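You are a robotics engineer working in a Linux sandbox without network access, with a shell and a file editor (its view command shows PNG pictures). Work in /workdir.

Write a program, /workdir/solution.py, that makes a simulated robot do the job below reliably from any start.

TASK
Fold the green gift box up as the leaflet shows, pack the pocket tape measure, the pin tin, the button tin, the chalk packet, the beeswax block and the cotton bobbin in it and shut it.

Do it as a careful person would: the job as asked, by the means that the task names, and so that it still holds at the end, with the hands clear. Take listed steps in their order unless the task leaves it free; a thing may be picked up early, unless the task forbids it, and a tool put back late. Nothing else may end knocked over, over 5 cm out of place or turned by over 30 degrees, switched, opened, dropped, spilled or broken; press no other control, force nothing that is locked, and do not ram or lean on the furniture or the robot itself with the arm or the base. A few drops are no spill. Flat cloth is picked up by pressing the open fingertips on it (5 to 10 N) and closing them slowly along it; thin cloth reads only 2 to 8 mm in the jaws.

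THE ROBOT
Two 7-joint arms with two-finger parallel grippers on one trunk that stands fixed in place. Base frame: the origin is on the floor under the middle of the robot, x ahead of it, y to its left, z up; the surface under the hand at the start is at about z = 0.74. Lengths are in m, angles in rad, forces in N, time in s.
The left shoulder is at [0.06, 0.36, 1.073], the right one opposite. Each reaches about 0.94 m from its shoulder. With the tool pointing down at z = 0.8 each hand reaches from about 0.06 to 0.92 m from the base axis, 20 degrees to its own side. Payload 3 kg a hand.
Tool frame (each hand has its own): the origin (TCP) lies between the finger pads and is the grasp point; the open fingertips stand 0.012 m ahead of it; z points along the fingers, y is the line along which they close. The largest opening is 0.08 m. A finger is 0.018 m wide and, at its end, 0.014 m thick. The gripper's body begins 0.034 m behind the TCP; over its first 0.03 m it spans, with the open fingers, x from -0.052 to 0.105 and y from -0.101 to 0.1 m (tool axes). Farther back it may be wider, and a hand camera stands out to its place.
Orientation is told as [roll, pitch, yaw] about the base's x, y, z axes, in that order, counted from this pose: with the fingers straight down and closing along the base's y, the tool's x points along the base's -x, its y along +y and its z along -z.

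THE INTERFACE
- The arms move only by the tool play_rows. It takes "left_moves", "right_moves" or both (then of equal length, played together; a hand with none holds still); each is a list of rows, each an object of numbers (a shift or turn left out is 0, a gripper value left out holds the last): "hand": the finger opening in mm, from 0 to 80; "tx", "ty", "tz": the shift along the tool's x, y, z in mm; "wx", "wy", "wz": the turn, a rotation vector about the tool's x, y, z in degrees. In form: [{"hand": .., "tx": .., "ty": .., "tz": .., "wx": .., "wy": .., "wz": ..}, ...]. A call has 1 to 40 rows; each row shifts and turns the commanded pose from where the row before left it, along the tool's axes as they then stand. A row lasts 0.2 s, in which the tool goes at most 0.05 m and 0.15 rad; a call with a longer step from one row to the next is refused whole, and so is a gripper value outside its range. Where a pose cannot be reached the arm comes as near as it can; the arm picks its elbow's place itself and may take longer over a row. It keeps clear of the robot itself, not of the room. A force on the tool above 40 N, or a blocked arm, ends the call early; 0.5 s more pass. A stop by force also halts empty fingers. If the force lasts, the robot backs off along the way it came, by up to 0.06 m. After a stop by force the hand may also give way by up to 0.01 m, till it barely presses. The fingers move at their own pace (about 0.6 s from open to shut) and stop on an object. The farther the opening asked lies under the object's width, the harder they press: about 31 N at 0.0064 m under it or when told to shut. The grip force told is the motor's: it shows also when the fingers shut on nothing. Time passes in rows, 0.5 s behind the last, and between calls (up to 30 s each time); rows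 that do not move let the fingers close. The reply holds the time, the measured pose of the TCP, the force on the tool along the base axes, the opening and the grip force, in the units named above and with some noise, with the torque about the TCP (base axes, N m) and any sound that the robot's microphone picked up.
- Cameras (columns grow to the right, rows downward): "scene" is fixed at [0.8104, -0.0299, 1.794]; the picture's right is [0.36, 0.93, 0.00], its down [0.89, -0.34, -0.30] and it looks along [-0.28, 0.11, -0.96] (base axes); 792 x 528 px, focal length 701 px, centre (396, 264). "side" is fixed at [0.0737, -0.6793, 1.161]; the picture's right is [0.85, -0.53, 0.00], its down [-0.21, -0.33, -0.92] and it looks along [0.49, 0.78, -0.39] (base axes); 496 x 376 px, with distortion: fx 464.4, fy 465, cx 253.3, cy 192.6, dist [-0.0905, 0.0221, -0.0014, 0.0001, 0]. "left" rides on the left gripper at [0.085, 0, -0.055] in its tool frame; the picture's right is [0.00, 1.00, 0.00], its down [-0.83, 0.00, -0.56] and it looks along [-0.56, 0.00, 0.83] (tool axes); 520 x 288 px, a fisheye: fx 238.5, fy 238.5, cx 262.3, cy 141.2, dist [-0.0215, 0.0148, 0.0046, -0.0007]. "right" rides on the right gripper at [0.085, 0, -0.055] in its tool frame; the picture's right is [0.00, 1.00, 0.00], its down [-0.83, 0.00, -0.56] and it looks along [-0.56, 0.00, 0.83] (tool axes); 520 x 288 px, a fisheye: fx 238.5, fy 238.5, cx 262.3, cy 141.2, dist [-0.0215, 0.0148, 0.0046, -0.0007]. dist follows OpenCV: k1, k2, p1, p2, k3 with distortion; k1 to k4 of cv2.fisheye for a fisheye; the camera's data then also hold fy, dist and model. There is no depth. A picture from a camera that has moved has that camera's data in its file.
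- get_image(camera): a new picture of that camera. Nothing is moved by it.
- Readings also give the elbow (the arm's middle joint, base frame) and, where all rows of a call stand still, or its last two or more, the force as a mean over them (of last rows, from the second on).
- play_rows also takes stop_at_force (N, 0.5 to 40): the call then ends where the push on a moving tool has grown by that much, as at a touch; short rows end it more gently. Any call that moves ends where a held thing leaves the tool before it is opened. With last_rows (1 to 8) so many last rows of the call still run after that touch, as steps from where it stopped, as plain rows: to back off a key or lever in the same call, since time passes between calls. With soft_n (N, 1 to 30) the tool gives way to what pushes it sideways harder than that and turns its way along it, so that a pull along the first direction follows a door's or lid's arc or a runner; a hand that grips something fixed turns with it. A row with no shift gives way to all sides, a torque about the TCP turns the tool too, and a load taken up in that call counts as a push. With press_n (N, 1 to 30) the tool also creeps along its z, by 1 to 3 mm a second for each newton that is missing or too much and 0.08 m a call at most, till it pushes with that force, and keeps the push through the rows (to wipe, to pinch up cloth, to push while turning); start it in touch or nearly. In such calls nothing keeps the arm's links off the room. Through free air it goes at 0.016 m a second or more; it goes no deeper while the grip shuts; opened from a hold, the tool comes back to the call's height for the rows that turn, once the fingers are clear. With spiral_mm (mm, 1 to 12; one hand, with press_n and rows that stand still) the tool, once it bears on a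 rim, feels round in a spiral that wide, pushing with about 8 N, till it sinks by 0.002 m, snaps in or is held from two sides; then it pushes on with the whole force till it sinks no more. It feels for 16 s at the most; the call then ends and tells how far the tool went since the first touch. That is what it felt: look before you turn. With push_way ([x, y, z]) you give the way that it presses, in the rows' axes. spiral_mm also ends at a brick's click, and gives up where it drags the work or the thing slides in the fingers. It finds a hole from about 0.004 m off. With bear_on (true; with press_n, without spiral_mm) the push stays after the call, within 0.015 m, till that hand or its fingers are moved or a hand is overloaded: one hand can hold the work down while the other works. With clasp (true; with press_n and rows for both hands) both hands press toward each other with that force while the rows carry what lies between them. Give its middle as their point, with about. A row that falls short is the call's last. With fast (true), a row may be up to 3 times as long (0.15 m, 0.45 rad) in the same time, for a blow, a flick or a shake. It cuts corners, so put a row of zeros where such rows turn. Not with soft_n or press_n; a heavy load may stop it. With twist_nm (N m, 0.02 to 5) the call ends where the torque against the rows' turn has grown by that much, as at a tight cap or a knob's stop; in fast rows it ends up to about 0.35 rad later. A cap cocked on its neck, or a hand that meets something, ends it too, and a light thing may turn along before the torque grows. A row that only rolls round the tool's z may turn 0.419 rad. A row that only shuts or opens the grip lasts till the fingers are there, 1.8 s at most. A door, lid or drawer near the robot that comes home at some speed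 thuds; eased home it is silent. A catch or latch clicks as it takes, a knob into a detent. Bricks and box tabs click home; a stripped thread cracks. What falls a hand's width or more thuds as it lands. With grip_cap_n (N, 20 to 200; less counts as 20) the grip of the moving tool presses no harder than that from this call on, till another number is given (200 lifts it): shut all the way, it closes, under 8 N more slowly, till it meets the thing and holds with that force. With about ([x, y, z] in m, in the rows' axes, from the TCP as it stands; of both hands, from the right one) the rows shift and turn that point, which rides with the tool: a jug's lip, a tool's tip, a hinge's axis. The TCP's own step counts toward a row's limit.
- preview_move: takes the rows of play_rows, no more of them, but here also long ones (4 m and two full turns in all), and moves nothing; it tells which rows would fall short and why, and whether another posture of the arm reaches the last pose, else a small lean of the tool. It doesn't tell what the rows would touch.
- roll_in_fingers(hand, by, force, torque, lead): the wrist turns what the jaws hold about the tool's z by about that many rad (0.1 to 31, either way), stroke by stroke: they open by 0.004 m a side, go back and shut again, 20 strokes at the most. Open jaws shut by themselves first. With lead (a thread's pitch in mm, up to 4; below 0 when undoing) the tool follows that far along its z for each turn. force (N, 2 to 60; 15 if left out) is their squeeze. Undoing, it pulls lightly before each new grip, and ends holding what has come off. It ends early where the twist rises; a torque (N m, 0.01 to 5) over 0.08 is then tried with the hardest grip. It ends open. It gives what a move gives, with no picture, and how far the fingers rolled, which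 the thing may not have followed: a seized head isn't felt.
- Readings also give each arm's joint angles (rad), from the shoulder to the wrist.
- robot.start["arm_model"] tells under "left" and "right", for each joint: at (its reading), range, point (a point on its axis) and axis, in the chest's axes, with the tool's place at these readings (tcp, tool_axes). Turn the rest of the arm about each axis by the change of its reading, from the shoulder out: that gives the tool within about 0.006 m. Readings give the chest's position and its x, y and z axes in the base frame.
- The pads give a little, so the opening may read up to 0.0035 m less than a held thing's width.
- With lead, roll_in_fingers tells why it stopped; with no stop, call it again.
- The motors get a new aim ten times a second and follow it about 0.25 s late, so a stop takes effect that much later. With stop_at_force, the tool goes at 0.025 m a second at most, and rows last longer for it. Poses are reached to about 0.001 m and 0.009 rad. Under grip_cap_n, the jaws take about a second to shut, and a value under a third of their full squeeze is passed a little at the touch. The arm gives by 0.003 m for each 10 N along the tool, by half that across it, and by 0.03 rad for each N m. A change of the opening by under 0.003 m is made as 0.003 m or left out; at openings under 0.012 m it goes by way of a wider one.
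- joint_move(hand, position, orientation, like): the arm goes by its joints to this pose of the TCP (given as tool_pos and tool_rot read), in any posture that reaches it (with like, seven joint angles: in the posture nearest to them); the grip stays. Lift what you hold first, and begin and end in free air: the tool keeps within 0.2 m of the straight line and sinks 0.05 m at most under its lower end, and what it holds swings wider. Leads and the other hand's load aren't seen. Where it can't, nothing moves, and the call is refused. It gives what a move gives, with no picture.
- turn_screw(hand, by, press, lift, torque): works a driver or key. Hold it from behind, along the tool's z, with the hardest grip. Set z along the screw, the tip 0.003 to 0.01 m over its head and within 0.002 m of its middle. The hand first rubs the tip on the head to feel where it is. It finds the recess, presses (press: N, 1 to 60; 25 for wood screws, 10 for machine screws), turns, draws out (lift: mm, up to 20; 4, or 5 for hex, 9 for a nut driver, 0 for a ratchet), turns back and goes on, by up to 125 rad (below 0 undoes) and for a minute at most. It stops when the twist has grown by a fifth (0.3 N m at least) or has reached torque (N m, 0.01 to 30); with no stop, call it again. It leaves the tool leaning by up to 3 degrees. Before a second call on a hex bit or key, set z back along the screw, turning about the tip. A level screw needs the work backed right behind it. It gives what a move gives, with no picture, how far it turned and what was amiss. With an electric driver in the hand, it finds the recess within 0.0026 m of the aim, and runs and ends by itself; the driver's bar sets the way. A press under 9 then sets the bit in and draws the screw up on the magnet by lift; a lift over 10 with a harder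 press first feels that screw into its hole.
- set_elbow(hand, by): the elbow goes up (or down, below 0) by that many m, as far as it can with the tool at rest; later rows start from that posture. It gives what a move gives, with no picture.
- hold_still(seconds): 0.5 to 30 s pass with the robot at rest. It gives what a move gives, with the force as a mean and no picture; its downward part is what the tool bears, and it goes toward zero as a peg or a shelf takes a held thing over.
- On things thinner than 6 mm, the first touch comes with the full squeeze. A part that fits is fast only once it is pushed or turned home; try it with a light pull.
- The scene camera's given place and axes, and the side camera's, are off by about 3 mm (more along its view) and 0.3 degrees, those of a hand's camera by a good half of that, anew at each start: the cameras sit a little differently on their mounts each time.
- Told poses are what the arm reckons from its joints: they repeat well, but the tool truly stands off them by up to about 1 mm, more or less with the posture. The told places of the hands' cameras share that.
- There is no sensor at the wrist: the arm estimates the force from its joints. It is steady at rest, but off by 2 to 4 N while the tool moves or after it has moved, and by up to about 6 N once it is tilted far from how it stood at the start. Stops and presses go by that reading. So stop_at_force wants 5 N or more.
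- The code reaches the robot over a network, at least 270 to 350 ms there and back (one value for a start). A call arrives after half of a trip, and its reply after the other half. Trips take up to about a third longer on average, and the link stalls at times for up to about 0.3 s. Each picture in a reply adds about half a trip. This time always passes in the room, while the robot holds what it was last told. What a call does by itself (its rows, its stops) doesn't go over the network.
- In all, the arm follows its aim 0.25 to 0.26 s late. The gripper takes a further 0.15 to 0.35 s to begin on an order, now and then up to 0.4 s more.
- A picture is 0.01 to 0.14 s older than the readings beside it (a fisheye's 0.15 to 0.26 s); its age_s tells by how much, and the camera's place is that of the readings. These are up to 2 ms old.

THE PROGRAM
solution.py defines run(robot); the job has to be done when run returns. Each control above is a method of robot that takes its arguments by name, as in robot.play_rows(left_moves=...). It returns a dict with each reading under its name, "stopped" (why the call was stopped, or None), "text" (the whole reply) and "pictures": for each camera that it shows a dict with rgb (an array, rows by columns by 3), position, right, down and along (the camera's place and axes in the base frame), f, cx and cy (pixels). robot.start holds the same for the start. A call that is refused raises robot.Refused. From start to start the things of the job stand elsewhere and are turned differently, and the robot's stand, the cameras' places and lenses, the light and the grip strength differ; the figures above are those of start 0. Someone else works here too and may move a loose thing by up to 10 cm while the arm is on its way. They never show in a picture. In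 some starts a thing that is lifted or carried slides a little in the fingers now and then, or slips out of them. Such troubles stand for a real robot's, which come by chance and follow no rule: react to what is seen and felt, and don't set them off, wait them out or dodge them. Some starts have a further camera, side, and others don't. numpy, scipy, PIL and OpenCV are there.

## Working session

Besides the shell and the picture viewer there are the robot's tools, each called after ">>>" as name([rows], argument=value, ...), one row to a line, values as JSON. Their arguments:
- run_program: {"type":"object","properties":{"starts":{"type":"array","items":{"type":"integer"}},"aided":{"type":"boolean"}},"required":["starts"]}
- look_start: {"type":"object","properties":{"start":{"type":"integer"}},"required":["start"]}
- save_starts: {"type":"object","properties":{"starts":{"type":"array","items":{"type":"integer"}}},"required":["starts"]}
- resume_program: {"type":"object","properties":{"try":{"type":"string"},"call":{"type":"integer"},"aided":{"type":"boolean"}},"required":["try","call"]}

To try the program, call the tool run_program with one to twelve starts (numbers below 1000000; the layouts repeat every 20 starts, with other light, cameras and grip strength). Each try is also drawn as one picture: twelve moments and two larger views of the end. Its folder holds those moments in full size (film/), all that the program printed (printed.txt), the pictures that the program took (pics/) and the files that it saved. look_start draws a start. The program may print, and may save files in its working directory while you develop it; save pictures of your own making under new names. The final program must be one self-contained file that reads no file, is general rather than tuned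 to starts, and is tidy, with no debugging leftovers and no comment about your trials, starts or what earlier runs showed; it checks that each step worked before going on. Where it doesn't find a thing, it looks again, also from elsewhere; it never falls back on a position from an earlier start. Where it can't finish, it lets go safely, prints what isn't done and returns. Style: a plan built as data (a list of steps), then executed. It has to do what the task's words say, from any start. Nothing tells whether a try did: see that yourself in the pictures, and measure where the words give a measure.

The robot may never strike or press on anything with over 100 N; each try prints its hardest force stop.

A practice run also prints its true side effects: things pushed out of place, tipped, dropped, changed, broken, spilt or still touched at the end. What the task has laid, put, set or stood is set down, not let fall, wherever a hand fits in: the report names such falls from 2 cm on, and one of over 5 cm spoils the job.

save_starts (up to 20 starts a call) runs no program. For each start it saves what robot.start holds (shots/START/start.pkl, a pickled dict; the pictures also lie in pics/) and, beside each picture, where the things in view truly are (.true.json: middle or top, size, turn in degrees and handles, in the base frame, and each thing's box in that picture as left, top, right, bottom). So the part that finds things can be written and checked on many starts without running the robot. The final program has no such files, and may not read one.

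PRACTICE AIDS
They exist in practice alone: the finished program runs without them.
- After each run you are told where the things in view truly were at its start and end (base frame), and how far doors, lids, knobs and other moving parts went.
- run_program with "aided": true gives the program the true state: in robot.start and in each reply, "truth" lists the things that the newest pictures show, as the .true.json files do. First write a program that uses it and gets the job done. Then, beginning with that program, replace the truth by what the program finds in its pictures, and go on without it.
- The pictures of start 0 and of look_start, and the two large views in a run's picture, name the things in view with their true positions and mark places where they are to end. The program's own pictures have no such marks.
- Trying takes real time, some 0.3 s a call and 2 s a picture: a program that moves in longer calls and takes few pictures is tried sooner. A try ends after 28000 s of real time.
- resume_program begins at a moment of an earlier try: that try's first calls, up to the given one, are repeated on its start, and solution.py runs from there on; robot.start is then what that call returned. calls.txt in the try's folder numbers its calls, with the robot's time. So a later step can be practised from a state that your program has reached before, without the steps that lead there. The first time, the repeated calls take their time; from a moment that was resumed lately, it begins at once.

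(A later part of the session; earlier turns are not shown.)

```bash
cd /workdir; ls; ls runs | tail -15; wc -l src/*.py
```

```text
__pycache__
dev
lg.py
mk.py
pics
runs
shots
solution.py
src
start0
tmp
082_start4
082_start5
083_start104
084_start200
084_start201
084_start202
084_start203
084_start205
084_start206
084_start207
084_start209
084_start210
084_start213
084_start216
084_start217
   51 src/p1_base.py
  125 src/p2_model.py
  214 src/p3_view.py
  105 src/p4_things.py
  145 src/p5_arms.py
  160 src/p6_job.py
  450 src/p7_steps.py
   73 src/p8_plan.py
 1323 total
```

```bash
cd /workdir; cat src/p1_base.py src/p2_model.py
```

```text
"""Folds the green gift box, packs the six sewing things in it and shuts it.

Lengths are in mm and angles in degrees, except where they pass to or from the robot.
The box frame has its origin under the middle of the box's floor, Y toward the lid, X across and Z up.
"""
from contextlib import suppress
from dataclasses import dataclass, field, replace

import cv2
import numpy as np
from scipy.ndimage import map_coordinates
from scipy.spatial.distance import cdist
from scipy.spatial.transform import Rotation

TABLE = 740.0
EX, EY, EZ = np.eye(3)


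class Trouble(Exception):
    """A step did not work."""


class Slipped(Trouble):
    """What the jaws held has left them."""


class FellShort(Trouble):
    """An arm did not get to its pose."""


def turn(axis, degrees):
    return Rotation.from_rotvec(np.radians(degrees) * np.asarray(axis, float)).as_matrix()


def cos(degrees):
    return np.cos(np.radians(degrees))


def sin(degrees):
    return np.sin(np.radians(degrees))


def wrap(degrees, period=360):
    return (degrees + period / 2) % period - period / 2


def sweep(start, end, step):
    """Values from start to end, both included, at most step apart."""
    return np.linspace(start, end, int(np.ceil(abs(end - start) / step)) + 1)


# ---------------------------------------------------------------- the box

CARD = 3.0
FLOOR_X, FLOOR_Y = 91.5, 81.6       # creases round the floor
WALL = 50.0                         # height of the walls
EAR_Y = 78.4                        # creases of the ears
LID_X, LID_Y, FLAP_Y = 87.2, 131.7, 284.5
WING, FLAP, FRONT = 41.8, 43.0, 104.5       # lengths from crease to free edge


@dataclass
class Panel:
    parent: str
    hinge: tuple        # a point of the crease in the flat blank
    out: tuple          # the way in which the panel leaves the crease
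    outline: list       # anticlockwise


def make_panels():
    def across(*half):
        return list(half) + [(-x, y) for x, y in reversed(half)]

    panels = {
        'floor': Panel(None, (0, 0), (0, 1), across((FLOOR_X, -FLOOR_Y), (FLOOR_X, FLOOR_Y))),
        'front wall': Panel('floor', (0, -FLOOR_Y), (0, -1), across((92, -131.5), (92, -FLOOR_Y))),
        'wall top': Panel('front wall', (0, -131.5), (0, -1), across((88, -138.2), (88, -131.5))),
        'inner wall': Panel('wall top', (0, -138.2), (0, -1), across((86, -186.1), (88, -138.2))),
        'back wall': Panel('floor', (0, FLOOR_Y), (0, 1), across((92, FLOOR_Y), (92, LID_Y))),
        'lid': Panel('back wall', (0, LID_Y), (0, 1), across((LID_X, LID_Y), (LID_X, FLAP_Y))),
        'flap': Panel('lid', (0, FLAP_Y), (0, 1), across((80.5, FLAP_Y), (77.3, 309), (69.3, 327.5))),
    }
    for s, side in ((1, 'far'), (-1, 'near')):
        def mirrored(*points):
            return [(s * x, y) for x, y in points[::s]]

        wall = f'{side} side'
        panels[wall] = Panel('floor', (s * FLOOR_X, 0), (s, 0), mirrored(
            (FLOOR_X, -EAR_Y), (141.5, -EAR_Y), (141.5, EAR_Y), (FLOOR_X, EAR_Y)))
        panels[f'{side} front ear'] = Panel(wall, (0, -EAR_Y), (0, -1), mirrored(
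            (94.5, -137.3), (129.5, -137.3), (139.5, -119), (139.5, -EAR_Y), (94.5, -EAR_Y)))
        panels[f'{side} back ear'] = Panel(wall, (0, EAR_Y), (0, 1), mirrored(
            (94.5, EAR_Y), (139.5, EAR_Y), (139.5, 118), (129.5, 136.4), (94.5, 136.4)))
        panels[f'{side} wing'] = Panel('lid', (s * LID_X, 0), (s, 0), mirrored(
            (LID_X, 138.5), (107, 149), (120.7, 168), (129, 191), (129, 263.2), (LID_X, 279.2)))
    return panels


PANELS = make_panels()


@dataclass
class Box:
    """Where the box stands and how far each crease is folded."""
    x: float
    y: float
    yaw: float
    fold: dict = field(default_factory=dict)

    @property
    def axes(self):
        return turn(EZ, self.yaw)

    def to_base(self, points):
        return np.asarray(points, float) @ self.axes.T + (self.x, self.y, TABLE)

    def to_box(self, points):
        return (np.asarray(points, float) - (self.x, self.y, TABLE)) @ self.axes

    def folded(self, angles):
        return replace(self, fold={**self.fold, **angles})

    def toward(self, other, share):
        x, y, yaw = np.dot((1 - share, share), [(box.x, box.y, box.yaw) for box in (self, other)])
        return replace(self, x=x, y=y, yaw=yaw)

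    def frames(self):
        """For each panel, the turn and shift that take it from the flat blank to the base frame."""
        frames = {None: (self.axes, np.array([self.x, self.y, TABLE]))}
        for name, panel in PANELS.items():
            rot = turn(np.cross([*panel.out, 0], EZ), self.fold.get(name, 0))
            hinge = np.array([*panel.hinge, CARD / 2])
            parent_rot, parent_shift = frames[panel.parent]
            frames[name] = parent_rot @ rot, parent_rot @ (hinge - rot @ hinge) + parent_shift
        return frames

    def place(self, names, points):
        """Base-frame places of points of the flat blank, each riding on its named panel."""
        placed = np.empty_like(points)
        for name, (rot, shift) in self.frames().items():
            placed[names == name] = points[names == name] @ rot.T + shift
        return placed

    def first_hit(self, eye, rays):
        """How many lengths along each ray from the eye the card is met; inf where it is not."""
        first = np.full(len(rays), np.inf)
        frames = self.frames()
        for name, panel in PANELS.items():
            rot, shift = frames[name]
            start, way = (eye - shift) @ rot, rays @ rot
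            corners = np.array(panel.outline)
            sides = np.roll(corners, -1, 0) - corners
            for face in (0, CARD):
                depth = (face - start[2]) / (way[:, 2] + 1e-12)
                to = (start[:2] + depth[:, None] * way[:, :2])[:, None] - corners
                inside = (sides[:, 0] * to[..., 1] >= sides[:, 1] * to[..., 0]).all(1) & (depth > 0)
                first[inside] = np.minimum(first, depth)[inside]
        return first

    def rim(self, eye, only=PANELS, step=5):
        """Points along the panels' outlines, on the faces turned to the eye: names, points and outward ways."""
        names, points, ways = [], [], []
        frames = self.frames()
        for name in only:
            rot, shift = frames[name]
            face = CARD if ((eye - shift) @ rot)[2] > CARD / 2 else 0
            corners = np.array([(x, y, face) for x, y in PANELS[name].outline], float)
            for a, b in zip(corners, np.roll(corners, -1, 0)):
                length = np.linalg.norm(b - a)
                for along in np.arange(3 + (length - 6) % step / 2, length - 2.9, step):
                    names.append(name)
                    points.append(a + (b - a) * along / length)
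                    ways.append(np.cross((b - a) / length, EZ))
        return np.array(names), np.array(points), np.array(ways)
```

```bash
cd /workdir; cat src/p5_arms.py src/p6_job.py
```

```text
# ---------------------------------------------------------------- the arms

OTHER = {'left': 'right', 'right': 'left'}
SHOULDER = {'left': np.array([60.0, 360.0]), 'right': np.array([60.0, -360.0])}
DOWN = np.diag([-1.0, 1.0, -1.0])
TIP, FINGER = 12.0, 14.0        # how far the fingertips stand ahead of the TCP, and their thickness
GIVE = 0.33, 0.55               # mm by which an arm yields to each newton, at the least and at the most


def heading(yaw, about_x=0, about_y=0):
    """The tool's axes: fingers down, turned by yaw, then leant about the x and y axes."""
    return turn(EX, about_x) @ turn(EY, about_y) @ turn(EZ, yaw) @ DOWN


def block(xs, ys, zs):
    return np.array([(x, y, z) for x in xs for y in ys for z in zs], float)


@dataclass
class Pose:
    pos: np.ndarray
    rot: np.ndarray
    opening: float = None       # None leaves the jaws as they are

    def shifted(self, by):
        return Pose(self.pos + by, self.rot)

    def at_height(self, height):
        return self.shifted((TABLE + height - self.pos[2]) * EZ)

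    def line_to(self, end, step, count=None):
        """The poses of the rows that lead to end; the jaws get their order in the first."""
        shift, spin = end.pos - self.pos, Rotation.from_matrix(self.rot.T @ end.rot).as_rotvec(degrees=True)
        count = count or int(np.ceil(max(np.linalg.norm(shift) / step, np.linalg.norm(spin) / min(7.5, 3 * step), 0.5)))
        return [Pose(self.pos + shift * k / count, self.rot @ turn(spin, k / count), end.opening if k == 1 else None)
                for k in range(1, count + 1)]


class Arms:
    def __init__(self, robot):
        self.robot, self.reading = robot, robot.start
        self.aim = {hand: self.pose(hand) for hand in OTHER}
        self.ordered = {}           # the opening that each gripper was last told
        self.clicks = 0

    def pose(self, hand):
        rot = Rotation.from_euler('xyz', self.reading[f'{hand}_tool_rot']).as_matrix() @ DOWN
        return Pose(1000 * np.array(self.reading[f'{hand}_tool_pos']), rot)

    def opening(self, hand):
        return 1000 * self.reading[f'{hand}_grip_width']

    def force(self, hand):
        return np.array(self.reading[f'{hand}_force'])

    def settle(self, *hands):
        """Takes the hands' measured poses as those from which the next rows start."""
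        for hand in hands:
            self.aim[hand] = self.pose(hand)

    def note(self, reading):
        self.reading = reading
        self.clicks += sum(line.count('click') for line in reading['text'].split('\n') if 'heard' in line)

    def play(self, paths, **options):
        """Plays one pose a row for each hand. Returns whether a touch that was asked for ended it."""
        for first in range(0, max(map(len, paths.values())), 40):
            moves = {f'{hand}_moves': [self.row(hand, pose) for pose in poses[first:first + 40]]
                     for hand, poses in paths.items()}
            self.note(self.robot.play_rows(**moves, **options))
            if self.reading['stopped']:
                self.settle(*OTHER)
                self.ordered.clear()
                if 'left the tool' in self.reading['stopped']:
                    raise Slipped(self.reading['stopped'])
                if 'stop_at_force' in options:
                    return True
                raise Trouble(self.reading['stopped'])
            for hand in paths:
                missed = np.linalg.norm(self.pose(hand).pos - self.aim[hand].pos) - GIVE[1] * np.linalg.norm(self.force(hand))
                if missed > 3.5:
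                    self.settle(hand)
                if missed > 12:
                    raise FellShort(f'the {hand} hand falls short of its pose')
        return False

    def row(self, hand, pose):
        last, self.aim[hand] = self.aim[hand], pose
        spin = Rotation.from_matrix(last.rot.T @ pose.rot).as_rotvec(degrees=True)
        row = dict(zip(('tx', 'ty', 'tz', 'wx', 'wy', 'wz'), map(float, (*(pose.pos - last.pos) @ last.rot, *spin))))
        if pose.opening not in (None, self.ordered.get(hand)):
            row['hand'] = self.ordered[hand] = float(pose.opening)
        return row

    def move(self, hand, poses, step=40, **options):
        """Goes through the poses in straight lines, at most step mm a row."""
        rows = []
        for start, end in zip([self.aim[hand], *poses], poses):
            rows += start.line_to(end, step)
        return self.play({hand: rows}, **options)

    def travel(self, hand, pose, height=150):
        """Goes up, across at that height over the table or higher, and down to the pose."""
        start = self.aim[hand]
        way = [end.at_height(max(height, end.pos[2] - TABLE)) for end in (start, pose)]
        self.move(hand, [way[0], replace(way[1], opening=pose.opening), pose, pose])

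    def rise(self, hand, by, step=40):
        self.move(hand, [self.aim[hand].shifted(by * EZ)], step)

    def jaws(self, hand, opening, rows=2, **options):
        self.play({hand: [replace(self.aim[hand], opening=opening)] * rows}, **options)

    def wait(self, seconds):
        self.note(self.robot.hold_still(seconds=seconds))

    def bear(self, hand, force):
        """Lowers or lifts the hand's aim till the fingers bear on what is under them with that force."""
        for _ in range(6):
            missing = force - self.force(hand)[2]
            if abs(missing) < 2:
                break
            self.rise(hand, -missing * GIVE[0], 3)

    def let_up(self, hand):
        """Eases off what the hand bears on. A stop on the way has taken the push off, too."""
        clear = self.pose(hand).pos[2] + 12
        for _ in range(3):
            with suppress(Trouble):
                return self.rise(hand, clear - self.aim[hand].pos[2], 5)

    def parts(self, hand):
        """The corners of convex bodies that cover the hand and its forearm."""
        pose, half = self.pose(hand), self.opening(hand) / 2
        bodies = [block((-25, 25), (y, y + 26), (-32, -100)) for y in range(-104, 104, 26)]
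        for s in (1, -1):
            bodies.append(np.vstack([block((-10, 10), (s * (half - 2), s * (half + 16)), (13, -10)),
                                     block((-13, 13), (s * (half - 2), s * (half + 32)), (-34,))]))
        rear = [block((-55, 108), (-25, 25), (-42, -100)), block((-60, 60), (-60, 60), (-100, -330))]
        bodies, rear = ([part @ pose.rot.T + pose.pos for part in parts] for parts in (bodies, rear))
        cube = block(*[(-70, 70)] * 3)
        forearm = np.vstack([cube + pose.pos - 260 * pose.rot[:, 2], cube + 1000 * np.array(self.reading[f'{hand}_elbow'])])
        return bodies, rear + [forearm]


# ---------------------------------------------------------------- what is known, and how it is kept up to date

@dataclass(frozen=True)
class Hold:
    """One hand's open fingertips bear on the card, so that the other hand can work."""
    hand: str
    spot: tuple
    force: float
    lean: float


FACING = {'left': -90, 'right': 90}         # headings at which each hand's camera looks toward the other hand
PARKED = {'left': (0, 420, 200), 'right': (0, -200, 200)}


class Job:
    def __init__(self, robot):
        self.robot, self.arms = robot, Arms(robot)
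        self.mounts = {hand: np.zeros(6) for hand in OTHER}
        self.box = self.holding = self.looked = None
        self.places = {}            # of the things that are still on the table
        self.edge = self.leaflet = np.zeros((0, 2))

    def pose(self, point, rot, spot=(0, 0, TIP), opening=None):
        """The pose, with axes given in the box frame, that brings a spot of the tool to a point of the box frame."""
        rot = self.box.axes @ rot
        return Pose(self.box.to_base(point) - rot @ spot, rot, opening)

    def station(self, hand, point):
        with suppress(FellShort):
            self.arms.travel(hand, self.pose(point, heading(FACING[hand]), (0, 0, 0), 0), point[2])

    def view(self, camera):
        view = View(self.robot.get_image(camera=camera)['pictures'][camera], self.mounts.get(camera, np.zeros(6)))
        for hand in OTHER:
            front, rear = self.arms.parts(hand)
            for part in front + rear * (hand != camera):
                view.hide(part)
        return view

    def look(self, hand, *changed):
        """Measures the box anew through the hand's camera. changed names creases that may stand at any angle."""
        view, box = self.view(hand), self.box
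        for wide in (False, True):
            if wide:
                box = search_box(view, self.box, 120, 24)[0]
            for name in changed:
                box = box.folded({name: measure_crease(view, box, name)})
            box, share = fit_box([view], box, [name for name in box.fold if name not in FIXED])
            if share > 0.45:
                self.box = box
                return view
        raise Trouble('the box does not look as it should')

    def angle(self, name):
        return self.box.fold.get(name, 0)

    def expect(self, angles):
        self.box = self.box.folded(angles)

    def take_hold(self, hold):
        """Changes over to this hold, or to none."""
        if hold == self.holding:
            return
        self.let_go()
        self.looked = None
        if hold:
            x, y, z = hold.spot
            self.station(OTHER[hold.hand], PARKED[OTHER[hold.hand]])
            self.station(hold.hand, (x, y, 200))
            self.look(hold.hand)
            rot = heading(FACING[hold.hand], hold.lean * np.sign(FACING[hold.hand]))
            pose = self.pose((x, y, z + CARD + 2), rot, (9, 0, TIP))
            self.arms.move(hold.hand, [replace(pose.at_height(130), opening=80), pose.shifted(12 * EZ), pose])
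            self.holding = hold
            self.arms.bear(hold.hand, hold.force)
            if not -10 < self.arms.pose(hold.hand).pos[2] - pose.pos[2] < 3:
                raise Trouble('the card is not where the fingers should bear on it')

    def let_go(self):
        if self.holding:
            hand, self.holding = self.holding.hand, None
            self.arms.let_up(hand)
            self.arms.rise(hand, 90)

    def clear(self):
        """Takes both hands straight up and then apart."""
        self.holding = self.looked = None
        for hand in OTHER:
            if 2 < self.arms.opening(hand) < 60:
                with suppress(Trouble):
                    self.arms.jaws(hand, self.arms.opening(hand) + 18, 4)
        for hand in sorted(OTHER, key=lambda hand: -self.arms.pose(hand).pos[2]):
            self.arms.let_up(hand)
            pose = self.arms.aim[hand]
            above = pose.at_height(max(200, pose.pos[2] - TABLE))
            with suppress(Trouble):
                self.arms.move(hand, [above, above.shifted(-100 * np.sign(FACING[hand]) * EY)])


FIXED = ('wall top', 'inner wall')


def look_from(job, hand, x, y, height, yaw):
    with suppress(FellShort):
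        job.arms.travel(hand, Pose(np.array([x, y, TABLE + height]), heading(yaw), 80), height)
    return job.view(hand)


def locate_blank(job):
    for place in (None, (430, 400), (430, 200), (600, 300)):
        view = look_from(job, 'left', *place, 300, -90) if place else job.view('left')
        box = find_blank(view)
        if box:
            box, share = fit_box([view], box)
            if share > 0.6:
                return box
    raise Trouble('the blank is not to be seen')


def locate_things(job, things, views=()):
    """Notes where the things lie, looking from more and more places till all have been seen."""
    views, places = list(views), [(540, -130, 90), (500, -350, 90), (380, -200, 0), (580, -150, 0), (580, 50, 0), (480, -550, 90)]
    while True:
        for thing in things:
            found = [sighting for sighting in (find_thing(view, thing) for view in views) if sighting]
            job.places[thing.name] = min(found, key=lambda sighting: sighting.misfit, default=None)
        missing = [thing.name for thing in things if not job.places[thing.name] or job.places[thing.name].misfit > 0.3]
        if not missing or not places:
            break
        x, y, yaw = places.pop(0)
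        views.append(look_from(job, 'right', x, y, 260, yaw))
    for name in missing:
        if not job.places[name]:
            del job.places[name]
            raise Trouble(f'the {name} is not to be seen')


def survey(job):
    """Finds everything, and learns from several views of the blank how each hand's camera truly sits."""
    job.box = locate_blank(job)
    views = {}
    for hand, spots in (('left', ((0, 60, -90), (-60, 40, 0), (-30, 220, -45))),
                        ('right', ((-40, -130, 45), (-60, -30, 0), (0, -150, 90)))):
        views[hand] = []
        for x, y, yaw in spots:
            x, y, _ = job.box.to_base((x, y, 0))
            views[hand].append(look_from(job, hand, max(x, 400), y, 230, yaw))
        mount = np.zeros(6)
        box, share = fit_box(views[hand], job.box, mounts=mount)
        if share < 0.6:
            raise Trouble('the blank does not look as it should')
        job.box, job.mounts[hand] = box, mount
        if hand == 'left':
            job.arms.travel(hand, Pose(np.array([430, box.y + 380, TABLE + 230]), heading(-90)))
    job.edge = find_table_edge([views['left'][0], views['right'][0]], job.box)
    job.leaflet = find_leaflet(views['left'], job.box)
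    locate_things(job, THINGS)
```

```bash
cd /workdir; cat src/p7_steps.py src/p8_plan.py
```

```text
# ---------------------------------------------------------------- making room

SLIDE_VIEW = (0, 130, 220)


@dataclass
class Room:
    """What some steps ask of the box's place, as points of the box frame."""
    right: list         # over which the right wrist has to reach
    left: list          # over which the left wrist has to come, though it can't fold up close to its shoulder
    hands: list         # to which the hands' bodies stand out toward the leaflet
    fingers: list       # where the fingers come down on the table


def best_place(job, room, later):
    """Where the box gives that room, and if it can the later rooms too; None if it stands well enough."""
    box = job.box
    names, points, _ = box.rim(box.to_base((0, 0, 1000)), step=20)
    outline = box.to_box(box.place(names, points))[:, :2]
    about = [(*job.places[thing.name].middle, thing.radius) for thing in THINGS if thing.name in job.places]
    about = np.array(about + [(*point, 6) for point in job.leaflet[::2]])

    def on_table(place, spots):
        return np.reshape(spots, (-1, 2)) @ place.axes[:2, :2].T + (place.x, place.y)

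    def overlap(place, gap, more=()):
        return max(0, gap - (cdist(on_table(place, [*outline, *more]), about[:, :2]) - about[:, 2]).min())

    def lack(place, room, spare=0):
        rim = job.edge[abs(job.edge[:, 1] - place.y) < 200, 0]
        edge = np.median(rim) if len(rim) > 10 else box.x - 100
        right, left = (np.linalg.norm(on_table(place, getattr(room, hand)) - SHOULDER[hand], axis=1) for hand in ('right', 'left'))
        hands = on_table(place, room.hands)
        leaflet = (hands[:, :1] - job.leaflet[:, 0])[abs(hands[:, 1:] - job.leaflet[:, 1]) < 45].max(initial=-100)
        excess = [right.max() - 788, 266 - left.min(), edge + 92 - place.x, leaflet + 10, 3 * (abs(place.yaw) - 14)]
        return np.maximum(np.add(excess, spare), 0).sum() + overlap(place, 8 + spare, room.fingers)

    def cost(place):
        return (8 * lack(place, room) + lack(place, room, 15) + 0.3 * sum(lack(place, other, 15) for other in later)
                + 0.3 * abs(place.yaw) + 0.02 * np.hypot(place.x - box.x, place.y - box.y))

    def passable(place):
        return all(overlap(box.toward(place, share), 4) <= overlap(box, 4) for share in np.linspace(0, 1, 9))

    if lack(box, room) < 2:
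        return None
    places = [replace(box, x=x, y=y, yaw=yaw)
              for x in range(390, 591, 10) for y in range(45, 301, 15) for yaw in range(-12, 13, 4)]
    best = next(filter(passable, sorted(places, key=cost)), box)
    return best if lack(best, room) + 4 < lack(box, room) else None


def make_room(job, room, *later):
    """Slides the box to where the next steps can be done, with two fingertips of the left hand on the far wing."""
    arms = job.arms
    for _ in range(4):
        goal = best_place(job, room, later)
        if not goal:
            return
        job.take_hold(None)
        job.station('right', PARKED['right'])
        job.station('left', SLIDE_VIEW)
        job.look('left')
        box = job.box
        start = job.pose((103, 214, CARD + 2), heading(0), opening=76)
        arms.travel('left', start)
        arms.bear('left', 8)
        spot = box.to_box(arms.aim['left'].pos)
        rows = max(np.linalg.norm(goal.to_base(spot) - box.to_base(spot)) / 6, abs(goal.yaw - box.yaw) / 1.5, 4)
        way = [box.toward(goal, share) for share in sweep(0, 1.04, 1 / rows)]
        with suppress(Trouble):
            arms.play({'left': [Pose(place.to_base(spot), place.axes @ heading(0)) for place in way]})
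        job.box = min(way, key=lambda place: np.linalg.norm(place.to_base(spot) - arms.pose('left').pos))
        arms.let_up('left')
        job.station('left', SLIDE_VIEW)
        job.look('left')


# ---------------------------------------------------------------- folding

def free_edge(angle, length):
    """How far out from its crease, and how high, the lower edge of a panel is when it is folded that far."""
    return length * cos(angle) + CARD / 2 * sin(angle), CARD / 2 + length * sin(angle) - CARD / 2 * cos(angle)


def arc(start, end):
    """Fold angles from start to end, closer together where the panel is still low."""
    knots, counts = (0, 16, 62, 180), (0, 11, 26, 46)
    return np.interp(sweep(np.interp(start, knots, counts), np.interp(end, knots, counts), 1), counts, knots)


def push_panel(job, hand, name, top, bite, length, along, lean=18):
    """Folds a panel that lies or leans outward up to the angle top with the back of one finger, and lets it spring back.

    A flat panel is got off the table by friction: the fingertip pushes against its cut edge as it rises.
    """
    panel, arms, start = PANELS[name], job.arms, job.angle(name)
    out = np.array([*panel.out, 0])
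    hinge = np.array([*panel.hinge, 0]) + along * abs(np.cross(EZ, out))
    yaw = 0 if out[1] else FACING[hand]
    axis = EY if out[1] else np.sign(yaw) * EX
    spot = (0, -FINGER * np.sign(heading(yaw)[:, 1] @ out), TIP)
    flat = start < 12

    def tip(x, z, tilt=lean):
        return job.pose(hinge + x * out + z * EZ, turn(axis, tilt) @ heading(yaw), spot, 0)

    def at(angle, away=0):
        if angle > 90:
            x, z = free_edge(angle, length - 8)
            return tip(x, z + 9 * sin(lean))
        x, z = free_edge(angle, length)
        if not flat:
            return tip(x + away, z - 7)
        return tip(x + away - np.interp(angle, (0, 12, 35, 60), (bite, bite + 1.5, bite + 1.5, 2)),
                   z + np.interp(angle, (40, 80), (0.7, -6)), np.interp(angle, (1, 9), (0, lean)))

    arms.travel(hand, tip(length + 8, 75), 90)
    if flat:
        arms.move(hand, [tip(length + 6, 5, 0)])
        arms.move(hand, [tip(length + 4, -0.7, 0), tip(length - bite, -0.7, 0), tip(length - bite, 0.7, 0)], 1.5)
    else:
        arms.move(hand, [tip(length + 6, 8), at(start, 8)], 20)
    arms.move(hand, [at(angle) for angle in arc(0 if flat else start, top)])
    arms.wait(5 if top > 90 else 2)
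    rest = 0.6 * top - 20
    back = [at(angle, flat * 9 * (top - angle) / (top - rest)) for angle in sweep(top, rest, 12)]
    arms.move(hand, back + [at(rest, 14), at(rest, 14).shifted(60 * EZ)])


def push_ear(job, hand, name, top, bite):
    """Swings an ear of an upright side inward to the angle top, and lets it spring back."""
    side = job.angle(PANELS[name].parent)
    sx, sy = PANELS[PANELS[name].parent].out[0], PANELS[name].out[1]
    up, inward, onward = np.array([sx * cos(side), 0, sin(side)]), np.array([-sx * sin(side), 0, cos(side)]), sy * EY
    start = job.angle(name)

    def at(angle, away=0):
        behind = onward * sin(angle) - inward * cos(angle)
        point = ((sx * FLOOR_X, sy * EAR_Y, CARD / 2) + up * np.interp(angle, (30, 90), (22, 14)) + behind * (CARD / 2 + away)
                 + (onward * cos(angle) + inward * sin(angle)) * np.interp(angle, (50, 110), (50, 42)))
        rot = heading(0, 0, sx * np.interp(angle, (40, 130), (max(100 - side, 10), -4)))
        touching = np.tanh(-4 * behind @ rot)
        return job.pose(point, rot, (9 * touching[0], FINGER * touching[1], TIP), 0)

    job.arms.travel(hand, at(max(start - 10, 0), 20), 100)
    job.arms.move(hand, [at(angle) for angle in sweep(max(start - 10, 0), top, 8)])
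    job.arms.wait(4)
    job.arms.move(hand, [at(angle) for angle in sweep(top, 85, 15)] + [at(70, 14), at(70, 14).shifted(60 * EZ)])


def fold(job, hand, station, name, push, top, least, **how):
    """Pushes a panel over to top, and further if need be, till it stays at the angle least or more."""
    limit, bite = top + 12, 6.5
    for attempt in range(5):
        if attempt or job.looked != (hand, station):
            job.station(hand, station)
            job.look(hand, name)
            job.looked = hand, station
        angle = job.angle(name)
        if angle >= least:
            return
        if attempt and angle < 12:
            bite += 1.5
        elif attempt:
            top = min(limit, top + (least + 3 - angle) / 0.6)
        if attempt < 4:
            job.looked = None
            push(job, hand, name, top, bite, **how)
    raise Trouble(f'the {name} does not stay folded')


def at_front(job, y, z, opening=0, lean=0):
    """The pose that brings the outer edge of the fingertip nearer to the lid to this place."""
    return job.pose((0, y, z), heading(0, 0, lean), (0, FINGER + opening / 2, TIP), opening)


def raise_front(job, bite):
    """Lifts the front wall, with its inner half still straight, till it is nearly upright."""
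    arms, edge, start = job.arms, -FLOOR_Y - FRONT, job.angle('front wall')

    def at(angle):
        x, z = free_edge(angle, FRONT)
        return at_front(job, np.interp(angle, (0, 10, 40, 60), (bite, bite + 2, bite + 2, 2)) - FLOOR_Y - x,
                        z + np.interp(angle, (35, 80), (0.7, -9)), lean=np.interp(angle, (0.5, 4.5, 55, 80), (0, 18, 18, 0)))

    arms.travel('right', at_front(job, edge - 9, 60), 130)
    arms.move('right', [at_front(job, edge - 6, 5)])
    if start < 10:
        start = 0
        arms.move('right', [at_front(job, edge + y, z) for y, z in ((-4, -0.7), (bite, -0.7), (bite, 0.7))], 1.5)
    arms.move('right', [at(angle) for angle in (*sweep(0, 6, 0.7), *sweep(8, 80, 2.5)) if angle >= start - 5])


def roll_front(job):
    """Rolls the inner wall over the ears and squeezes it against the front wall. Returns whether the jaws felt it.

    The finger closes in on the wall's top as it goes round, which keeps the wall from leaning in. Near level it eases
    off a few times, so that the ears, which the inner wall drags inward, spring back against the front wall.
    The jaws rock as they squeeze, which lets the tabs ride over the floor.
    """
    arms = job.arms

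    def through(opening, step, *places):
        with suppress(Slipped):
            arms.move('right', [at_front(job, y, z, opening) for y, z in places], step)

    through(56, 6, (-98, 99), (-72, 100), (-56, 93), (-45.5, 80), (-44.5, 70))
    for down, up in ((57, 65), (52, 61), (47, 57)):
        through(42, 4, (-43, down), (-43, down), (-44.5, up))
    through(42, 3, (-42, 45), (-44, 37), (-48, 30), (-47, 22), (-44, 12), (-42, 6))
    through(28, 2, (-43, 6))
    for start in (-72, -78, -79):
        rocking = zip(np.linspace(start, -80, 6), (-6, 6, -6, 6, -4, 0))
        with suppress(Trouble):
            arms.move('right', [job.pose((0, y, 6), heading(0, roll), opening=0) for y, roll in rocking], 1)
        arms.wait(1)
        if arms.opening('right') < 12:
            break
    squeezed = 4 < arms.opening('right') < 12
    arms.jaws('right', 40)
    arms.rise('right', 70, 20)
    return squeezed


def fold_front(job, station):
    """Folds the front wall over the ears and presses its tabs into the floor's slots."""
    arms = job.arms
    for bite in (4.5, 6, 7.5):
        job.station('right', station)
        job.look('right', 'front wall')
        clicks = arms.clicks
        if job.angle('front wall') < 80:
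            arms.bear('left', job.holding.force)
            raise_front(job, bite)
            arms.bear('left', 10)
            if not roll_front(job):
                continue
            job.expect({'front wall': 90, 'wall top': 88, 'inner wall': 92})
        for x in (0, 50, -50):
            if arms.clicks < clicks + 2:
                arms.travel('right', job.pose((x, -77, 60), heading(0), opening=0), 80)
                arms.move('right', [job.pose((x, -77, 46), heading(0))], 2)
                arms.rise('right', 30)
        if arms.clicks >= clicks + 2:
            job.expect({name: 90 for name in ('far side', 'near side', 'far front ear', 'near front ear')})
            job.looked = None
            return
    raise Trouble('the tabs do not click into the floor')


def lid_point(wall, lid, along, outside=CARD / 2):
    """Y and Z of the point that far along the lid from its crease, and that far outside of its middle plane."""
    return np.array([FLOOR_Y + WALL * cos(wall) + along * cos(wall + lid) + outside * sin(wall + lid),
                     CARD / 2 + WALL * sin(wall) + along * sin(wall + lid) - outside * cos(wall + lid)])


def raise_back(job, station):
    """Bends the flap up, then lifts the lid by the flap's crease and pushes the back wall upright."""
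    arms, hand = job.arms, 'left'

    def tip(y, z, lean=0, up_finger=0):
        return job.pose((0, y, z), heading(-90, -lean), (-9, 0, TIP - up_finger), 0)

    def at(angle, up_finger=1.5):
        radius = np.interp(angle, (0, 6, 32), (200.8, 199.5, 199)) - bite
        return tip(FLOOR_Y + radius * cos(angle), 2 + radius * sin(angle), np.interp(angle, (2, 15, 32), (0, 28, 55)), up_finger)

    def on_lid(*states):
        return [tip(*lid_point(wall, lid, along), lean) for wall, lid, along, lean in states]

    for bite in (0, 1.5, 3, None):
        job.station(hand, station)
        job.look(hand, 'back wall', 'flap')
        if job.angle('back wall') > 25:
            return
        if bite is None:
            raise Trouble('the back wall does not rise')
        arms.travel(hand, tip(340, 90))
        arms.move(hand, [tip(335, 8)])
        arms.move(hand, [tip(*(FLAP_Y, 0) + np.array(free_edge(angle, FLAP)), 0, 12) for angle in range(25, 91, 5)], 10)
        arms.move(hand, [tip(287, 0.8)], 4)
        arms.move(hand, [tip(283 - bite, 0.8)], 1)
        arms.wait(3)
        arms.move(hand, [at(angle) for angle in (*sweep(0.7, 5, 0.7), *sweep(6, 32, 2))])
        arms.move(hand, [at(32, 28)], 4)
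        arms.move(hand, on_lid((45, 13, 126, 50), (61, 12, 127, 40), (78, 12, 128, 30), (91, 16, 130, 25)), 8)
        arms.wait(5)
        arms.move(hand, on_lid((75, 12, 132, 30), (60, 10, 134, 40), (40, 5, 135, 50)), 12)
        arms.move(hand, [tip(280, 100, 50), tip(350, 200, 20)])
        job.expect({'lid': 5, 'flap': 52})


# ---------------------------------------------------------------- packing

def choose_grip(job, thing, place):
    """The heading and opening with which the hand keeps best clear of the other things and the box's walls."""
    others = [(job.places[other.name].middle, other.radius) for other in THINGS if other is not thing and other.name in job.places]
    usual = job.box.yaw + 45
    yaws = usual + np.arange(-90, 91, 15) if thing.round else [usual + wrap(place.yaw - usual, 180)]

    def merit(grip):
        yaw, opening = grip
        frame = turn(EZ, yaw)[:2, :2].T
        fingers = block((-9, 0, 9), np.outer((1, -1), (opening / 2, opening / 2 + FINGER)).ravel(), (0,))[:, :2] @ frame
        room = min([cdist(place.middle + fingers, [middle]).min() - radius for middle, radius in others], default=10)
        body = job.box.to_box([(*place.middle + point, TABLE) for point in block((-30, 30), range(-100, 101, 25), (0,))[:, :2] @ frame])
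        walls = np.max(abs(body[:, :2]) - (FLOOR_X, FLOOR_Y), 1).min()
        return min(room, 10) + min(walls, 10) + 0.1 * opening - 0.01 * abs(yaw - job.box.yaw - thing.grip)

    return max(((yaw, thing.size[1] + spare) for yaw in yaws for spare in (10, 16, 24)), key=merit)


def pick(job, thing):
    """Takes the thing off the table. Returns the width of the grip."""
    arms, hand = job.arms, 'right'
    height = thing.size[2] + 1
    for _ in range(6):
        if thing.name not in job.places:
            locate_things(job, [thing])
        place = job.places.pop(thing.name)
        yaw, opening = choose_grip(job, thing, place)
        above = Pose(np.array([*place.middle, TABLE + 110]), heading(yaw), opening)
        arms.travel(hand, replace(above.shifted(45 * -above.rot[:, 0]), opening=80), 130)
        seen = find_thing(job.view(hand), thing, place.middle, 160)
        if not seen:
            continue
        if np.linalg.norm(seen.middle - place.middle) > 20 or (not thing.round and abs(wrap(seen.yaw - place.yaw, 180)) > 15):
            job.places[thing.name] = seen
            continue
        yaw += 0 if thing.round else wrap(seen.yaw - yaw, 180)
        grasp = Pose(np.array([*seen.middle, TABLE + height]), heading(yaw))
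        arms.move(hand, [replace(grasp.shifted(60 * EZ), opening=opening), grasp.shifted(18 * EZ)], 25)
        if not arms.move(hand, [grasp], 5, stop_at_force=9):
            arms.jaws(hand, 0, 7, grip_cap_n=20)
            width = arms.opening(hand)
            if -5 < width - thing.size[1] < 4:
                return width
            arms.jaws(hand, opening, 3)
        arms.rise(hand, 80, 20)
    raise Trouble(f'the {thing.name} cannot be picked up')


def put(job, thing, width):
    """Carries the held thing into the box, sets it down and pushes it the last stretch."""
    arms, hand = job.arms, 'right'
    rot, (x, y), height = heading(thing.grip), thing.goal, thing.size[2] + 1 + CARD

    def at(x, z, opening=None):
        return job.pose((x, y, z), rot, (0, 0, 0), opening)

    def check_hold():
        if arms.opening(hand) < width - 8:
            raise Trouble(f'the {thing.name} slipped out of the fingers')

    origin = arms.aim[hand]
    try:
        arms.move(hand, [origin.at_height(90)], 20)
        arms.move(hand, [at(x - thing.nudge, 90)], 25)
        check_hold()
        job.look(hand)
        arms.move(hand, [at(x - thing.nudge, 90), at(x - thing.nudge, height + 22)], 20)
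        arms.move(hand, [at(x - thing.nudge, height)], 5, stop_at_force=8)
        check_hold()
        if arms.pose(hand).pos[2] > TABLE + height + 10:
            raise Trouble(f'the {thing.name} does not reach the floor of the box')
    except Trouble:
        if arms.opening(hand) > width - 8:
            arms.travel(hand, origin.shifted(15 * EZ), 90)
            arms.move(hand, [origin], 5, stop_at_force=8)
            arms.jaws(hand, width + 12, 3)
        raise
    arms.jaws(hand, width + 8, 3)
    arms.move(hand, [at(x - thing.nudge, height + 19)], 10)
    if thing.nudge:
        way = np.sign(thing.nudge)
        end = x - way * (thing.size[1] / 2 + FINGER)
        start = end - thing.nudge - 5 * way
        arms.move(hand, [at(start, height + 19, 0)] + [at(start, height + 19)] * 2, 8)
        arms.move(hand, [at(start, 23), at(end, 23), at(end - 4 * way, 23)], 6)
    arms.rise(hand, 90)


def packed(job, things):
    """Those of the things that show inside the box."""
    job.station('right', (0, -20, 170))
    view = job.look('right')
    found = [(thing, find_thing(view, thing, (job.box.x, job.box.y), 120, TABLE + CARD)) for thing in things]
    return [thing for thing, seen in found if seen and (abs(job.box.to_box((*seen.middle, 0))[:2]) < (80, 70)).all()]


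def pack(job, thing):
    if thing.name in job.places or not packed(job, [thing]):
        put(job, thing, pick(job, thing))
        if not packed(job, [thing]):
            raise Trouble(f'the {thing.name} does not show in the box')


# ---------------------------------------------------------------- shutting

def shut(job):
    """The left hand brings the lid down while the right one tucks the flap in behind the front wall."""
    arms = job.arms

    def on_lid(wall, lid, along, lean, opening=0, pad=False):
        return job.pose((0, *lid_point(wall, lid, along)), heading(0, -lean), (0, -opening / 2 - FINGER * (not pad), TIP), opening)

    def astride(lid, back=0):
        """One finger on the lid, the other behind the back wall, which keeps the box from sliding."""
        slope = 90 - lid
        roll = slope + np.degrees(np.arcsin((1.5 - (2.6 + back) * sin(slope) + 12.8 * cos(slope)) / 80))
        return job.pose((0, 84.3 + back, 38.7), heading(0, -roll), (0, 40, TIP), 80)

    def on_flap(lid, flap, along, away=0):
        way = 90 + lid + flap
        y, z = (lid_point(90, lid, FLAP_Y - LID_Y, 0) + along * np.array([cos(way), sin(way)])
                + (CARD / 2 + away) * np.array([sin(way), -cos(way)]))
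        return from_front(y, z)

    def from_front(y, z):
        return job.pose((0, y, z), heading(90, 35), (-9, 0, TIP), 0)

    job.take_hold(replace(ON_FRONT_WALL, force=15))
    arms.travel('left', job.pose((0, 335, 200), heading(0, -20), opening=0), 200)
    arms.move('left', [job.pose((0, 290, 120), heading(0, -45), (0, -FINGER, TIP)), on_lid(30, 6, 128, 52)])
    arms.move('left', [on_lid(50, 8, 128, 50), on_lid(70, 10, 128, 40), on_lid(90, 14, 128, 30), on_lid(91, 34, 128, 20)], 8)
    job.holding = None
    arms.move('right', [arms.pose('right').shifted(job.box.axes @ way) for way in ((0, -3, 8), (0, -150, 20))], 15)
    arms.move('left', [on_lid(90, lid, 128, 20) for lid in range(38, 69, 5)], 5)
    arms.move('left', [on_lid(90, 69, 128 - 0.62 * opening, 15, opening) for opening in range(0, 81, 4)])
    arms.move('left', [on_lid(90, 69, 64, 21, 80, True), astride(69, 7), astride(69)], 2)
    arms.move('right', [from_front(-150, 130), on_flap(69, 52, 32, 13)], 25)
    arms.move('right', [on_flap(69, flap, along) for flap, along in ((52, 32), (65, 31), (80, 29.5), (95, 28), (108, 26))], 3)
    for lid, along in ((72, 24), (76, 20.5)):
        arms.play({'right': arms.aim['right'].line_to(on_flap(lid, 108, along), 0, 5),
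                   'left': arms.aim['left'].line_to(astride(lid), 0, 5)})
    arms.move('right', [from_front(-90, 72)], 5)
    arms.move('right', [from_front(-200, 130)])
    blocked = arms.move('left', [astride(lid) for lid in (80, 85, 90, 92)], 3, stop_at_force=14)
    arms.wait(0.5 if blocked else 6)
    arms.move('left', [arms.aim['left'].shifted(job.box.axes @ (0, 10, 20))], 5)
    arms.rise('left', 160)
    job.expect({'back wall': 88, 'lid': 92, 'flap': 88})
    job.station('left', PARKED['left'])
    job.station('right', (0, -130, 200))
    job.look('right', 'lid')
    if job.angle('back wall') + job.angle('lid') < 174:
        raise Trouble('the lid does not stay shut')


# ---------------------------------------------------------------- the plan

ON_FLOOR = Hold('left', (0, 58, 0), 28, 22)
ON_LID = Hold('left', (0, 152, 0), 26, 18)
ON_LID_ROOT = Hold('right', (0, 152, 0), 27, 18)
ON_FRONT_WALL = Hold('right', (0, -79, 50), 18, 30)

FRONT_VIEW, BACK_VIEW, LID_VIEW = (0, -90, 190), (0, 170, 190), (0, 330, 190)

ROOM_FOR_TRAY = Room([(162, -55), (0, -210)], [(0, 130)], [(238, -65), (238, 0)], [(x, y) for x in (-10, 10) for y in (-205, -222)])
ROOM_FOR_NEAR_WING = Room([(0, 93)], [(-150, 135), (-151, 316), (-145, 250)], [(135, 214)], [])
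ROOM_FOR_FAR_WING = Room([(0, 93)], [(0, 250)], [(226, 255)], [])


@dataclass
class Step:
    what: str
    hold: Hold
    action: callable
    arguments: tuple = ()
    options: dict = field(default_factory=dict)


def folding(what, hold, station, name, push, top, least, **how):
    return Step(what, hold, fold, (OTHER[hold.hand], station, name, push, top, least), how)


PLAN = [
    Step('find the blank and the things', None, survey),
    Step('slide the blank within reach', None, make_room, (ROOM_FOR_TRAY, ROOM_FOR_NEAR_WING, ROOM_FOR_FAR_WING)),
    *[folding(f'start the {side} side', ON_FLOOR, (0, -170, 180), f'{side} side', push_panel, 62, 14, length=WALL, along=-55)
      for side in ('far', 'near')],
    *[folding(f'stand the {side} side up', ON_LID, FRONT_VIEW, f'{side} side', push_panel, 147, 78, length=WALL, along=0)
      for side in ('near', 'far')],
    *[folding(f'turn the {side} front ear in', ON_LID, FRONT_VIEW, f'{side} front ear', push_ear, 140, 72)
      for side in ('far', 'near')],
    Step('fold the front wall over the ears', ON_LID, fold_front, (FRONT_VIEW,)),
    Step('slide the near wing within reach', None, make_room, (ROOM_FOR_NEAR_WING, ROOM_FOR_FAR_WING)),
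    *[folding(f'turn the {side} back ear in', ON_FRONT_WALL, BACK_VIEW, f'{side} back ear', push_ear, 140, 72)
      for side in ('near', 'far')],
    folding('crease the near wing', ON_LID_ROOT, LID_VIEW, 'near wing', push_panel, 161, 88, length=WING, along=250),
    Step('slide the far wing within reach', ON_LID_ROOT, make_room, (ROOM_FOR_FAR_WING,)),
    folding('crease the far wing', ON_LID_ROOT, LID_VIEW, 'far wing', push_panel, 161, 88, length=WING, along=250),
    folding('start the flap', ON_LID_ROOT, LID_VIEW, 'flap', push_panel, 55, 14, length=FLAP, along=0),
    Step('raise the back wall', ON_FRONT_WALL, raise_back, ((0, 330, 260),)),
    *[Step(f'pack the {thing.name}', None, pack, (thing,)) for thing in THINGS],
    Step('shut the lid', None, shut),
]


def carry_out(job, step, tries=3):
    for attempt in range(1, tries + 1):
        try:
            job.take_hold(step.hold)
            return step.action(job, *step.arguments, **step.options)
        except (Trouble, job.robot.Refused) as trouble:
            print(f'{step.what}: {trouble}')
            job.clear()
            if attempt == tries:
                raise


def run(robot):
    job = Job(robot)
    for number, step in enumerate(PLAN):
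        try:
            carry_out(job, step)
        except (Trouble, robot.Refused):
            print('Not done:', '; '.join(left.what for left in PLAN[number:]))
            return
    print('The box is folded, packed and shut.')
```

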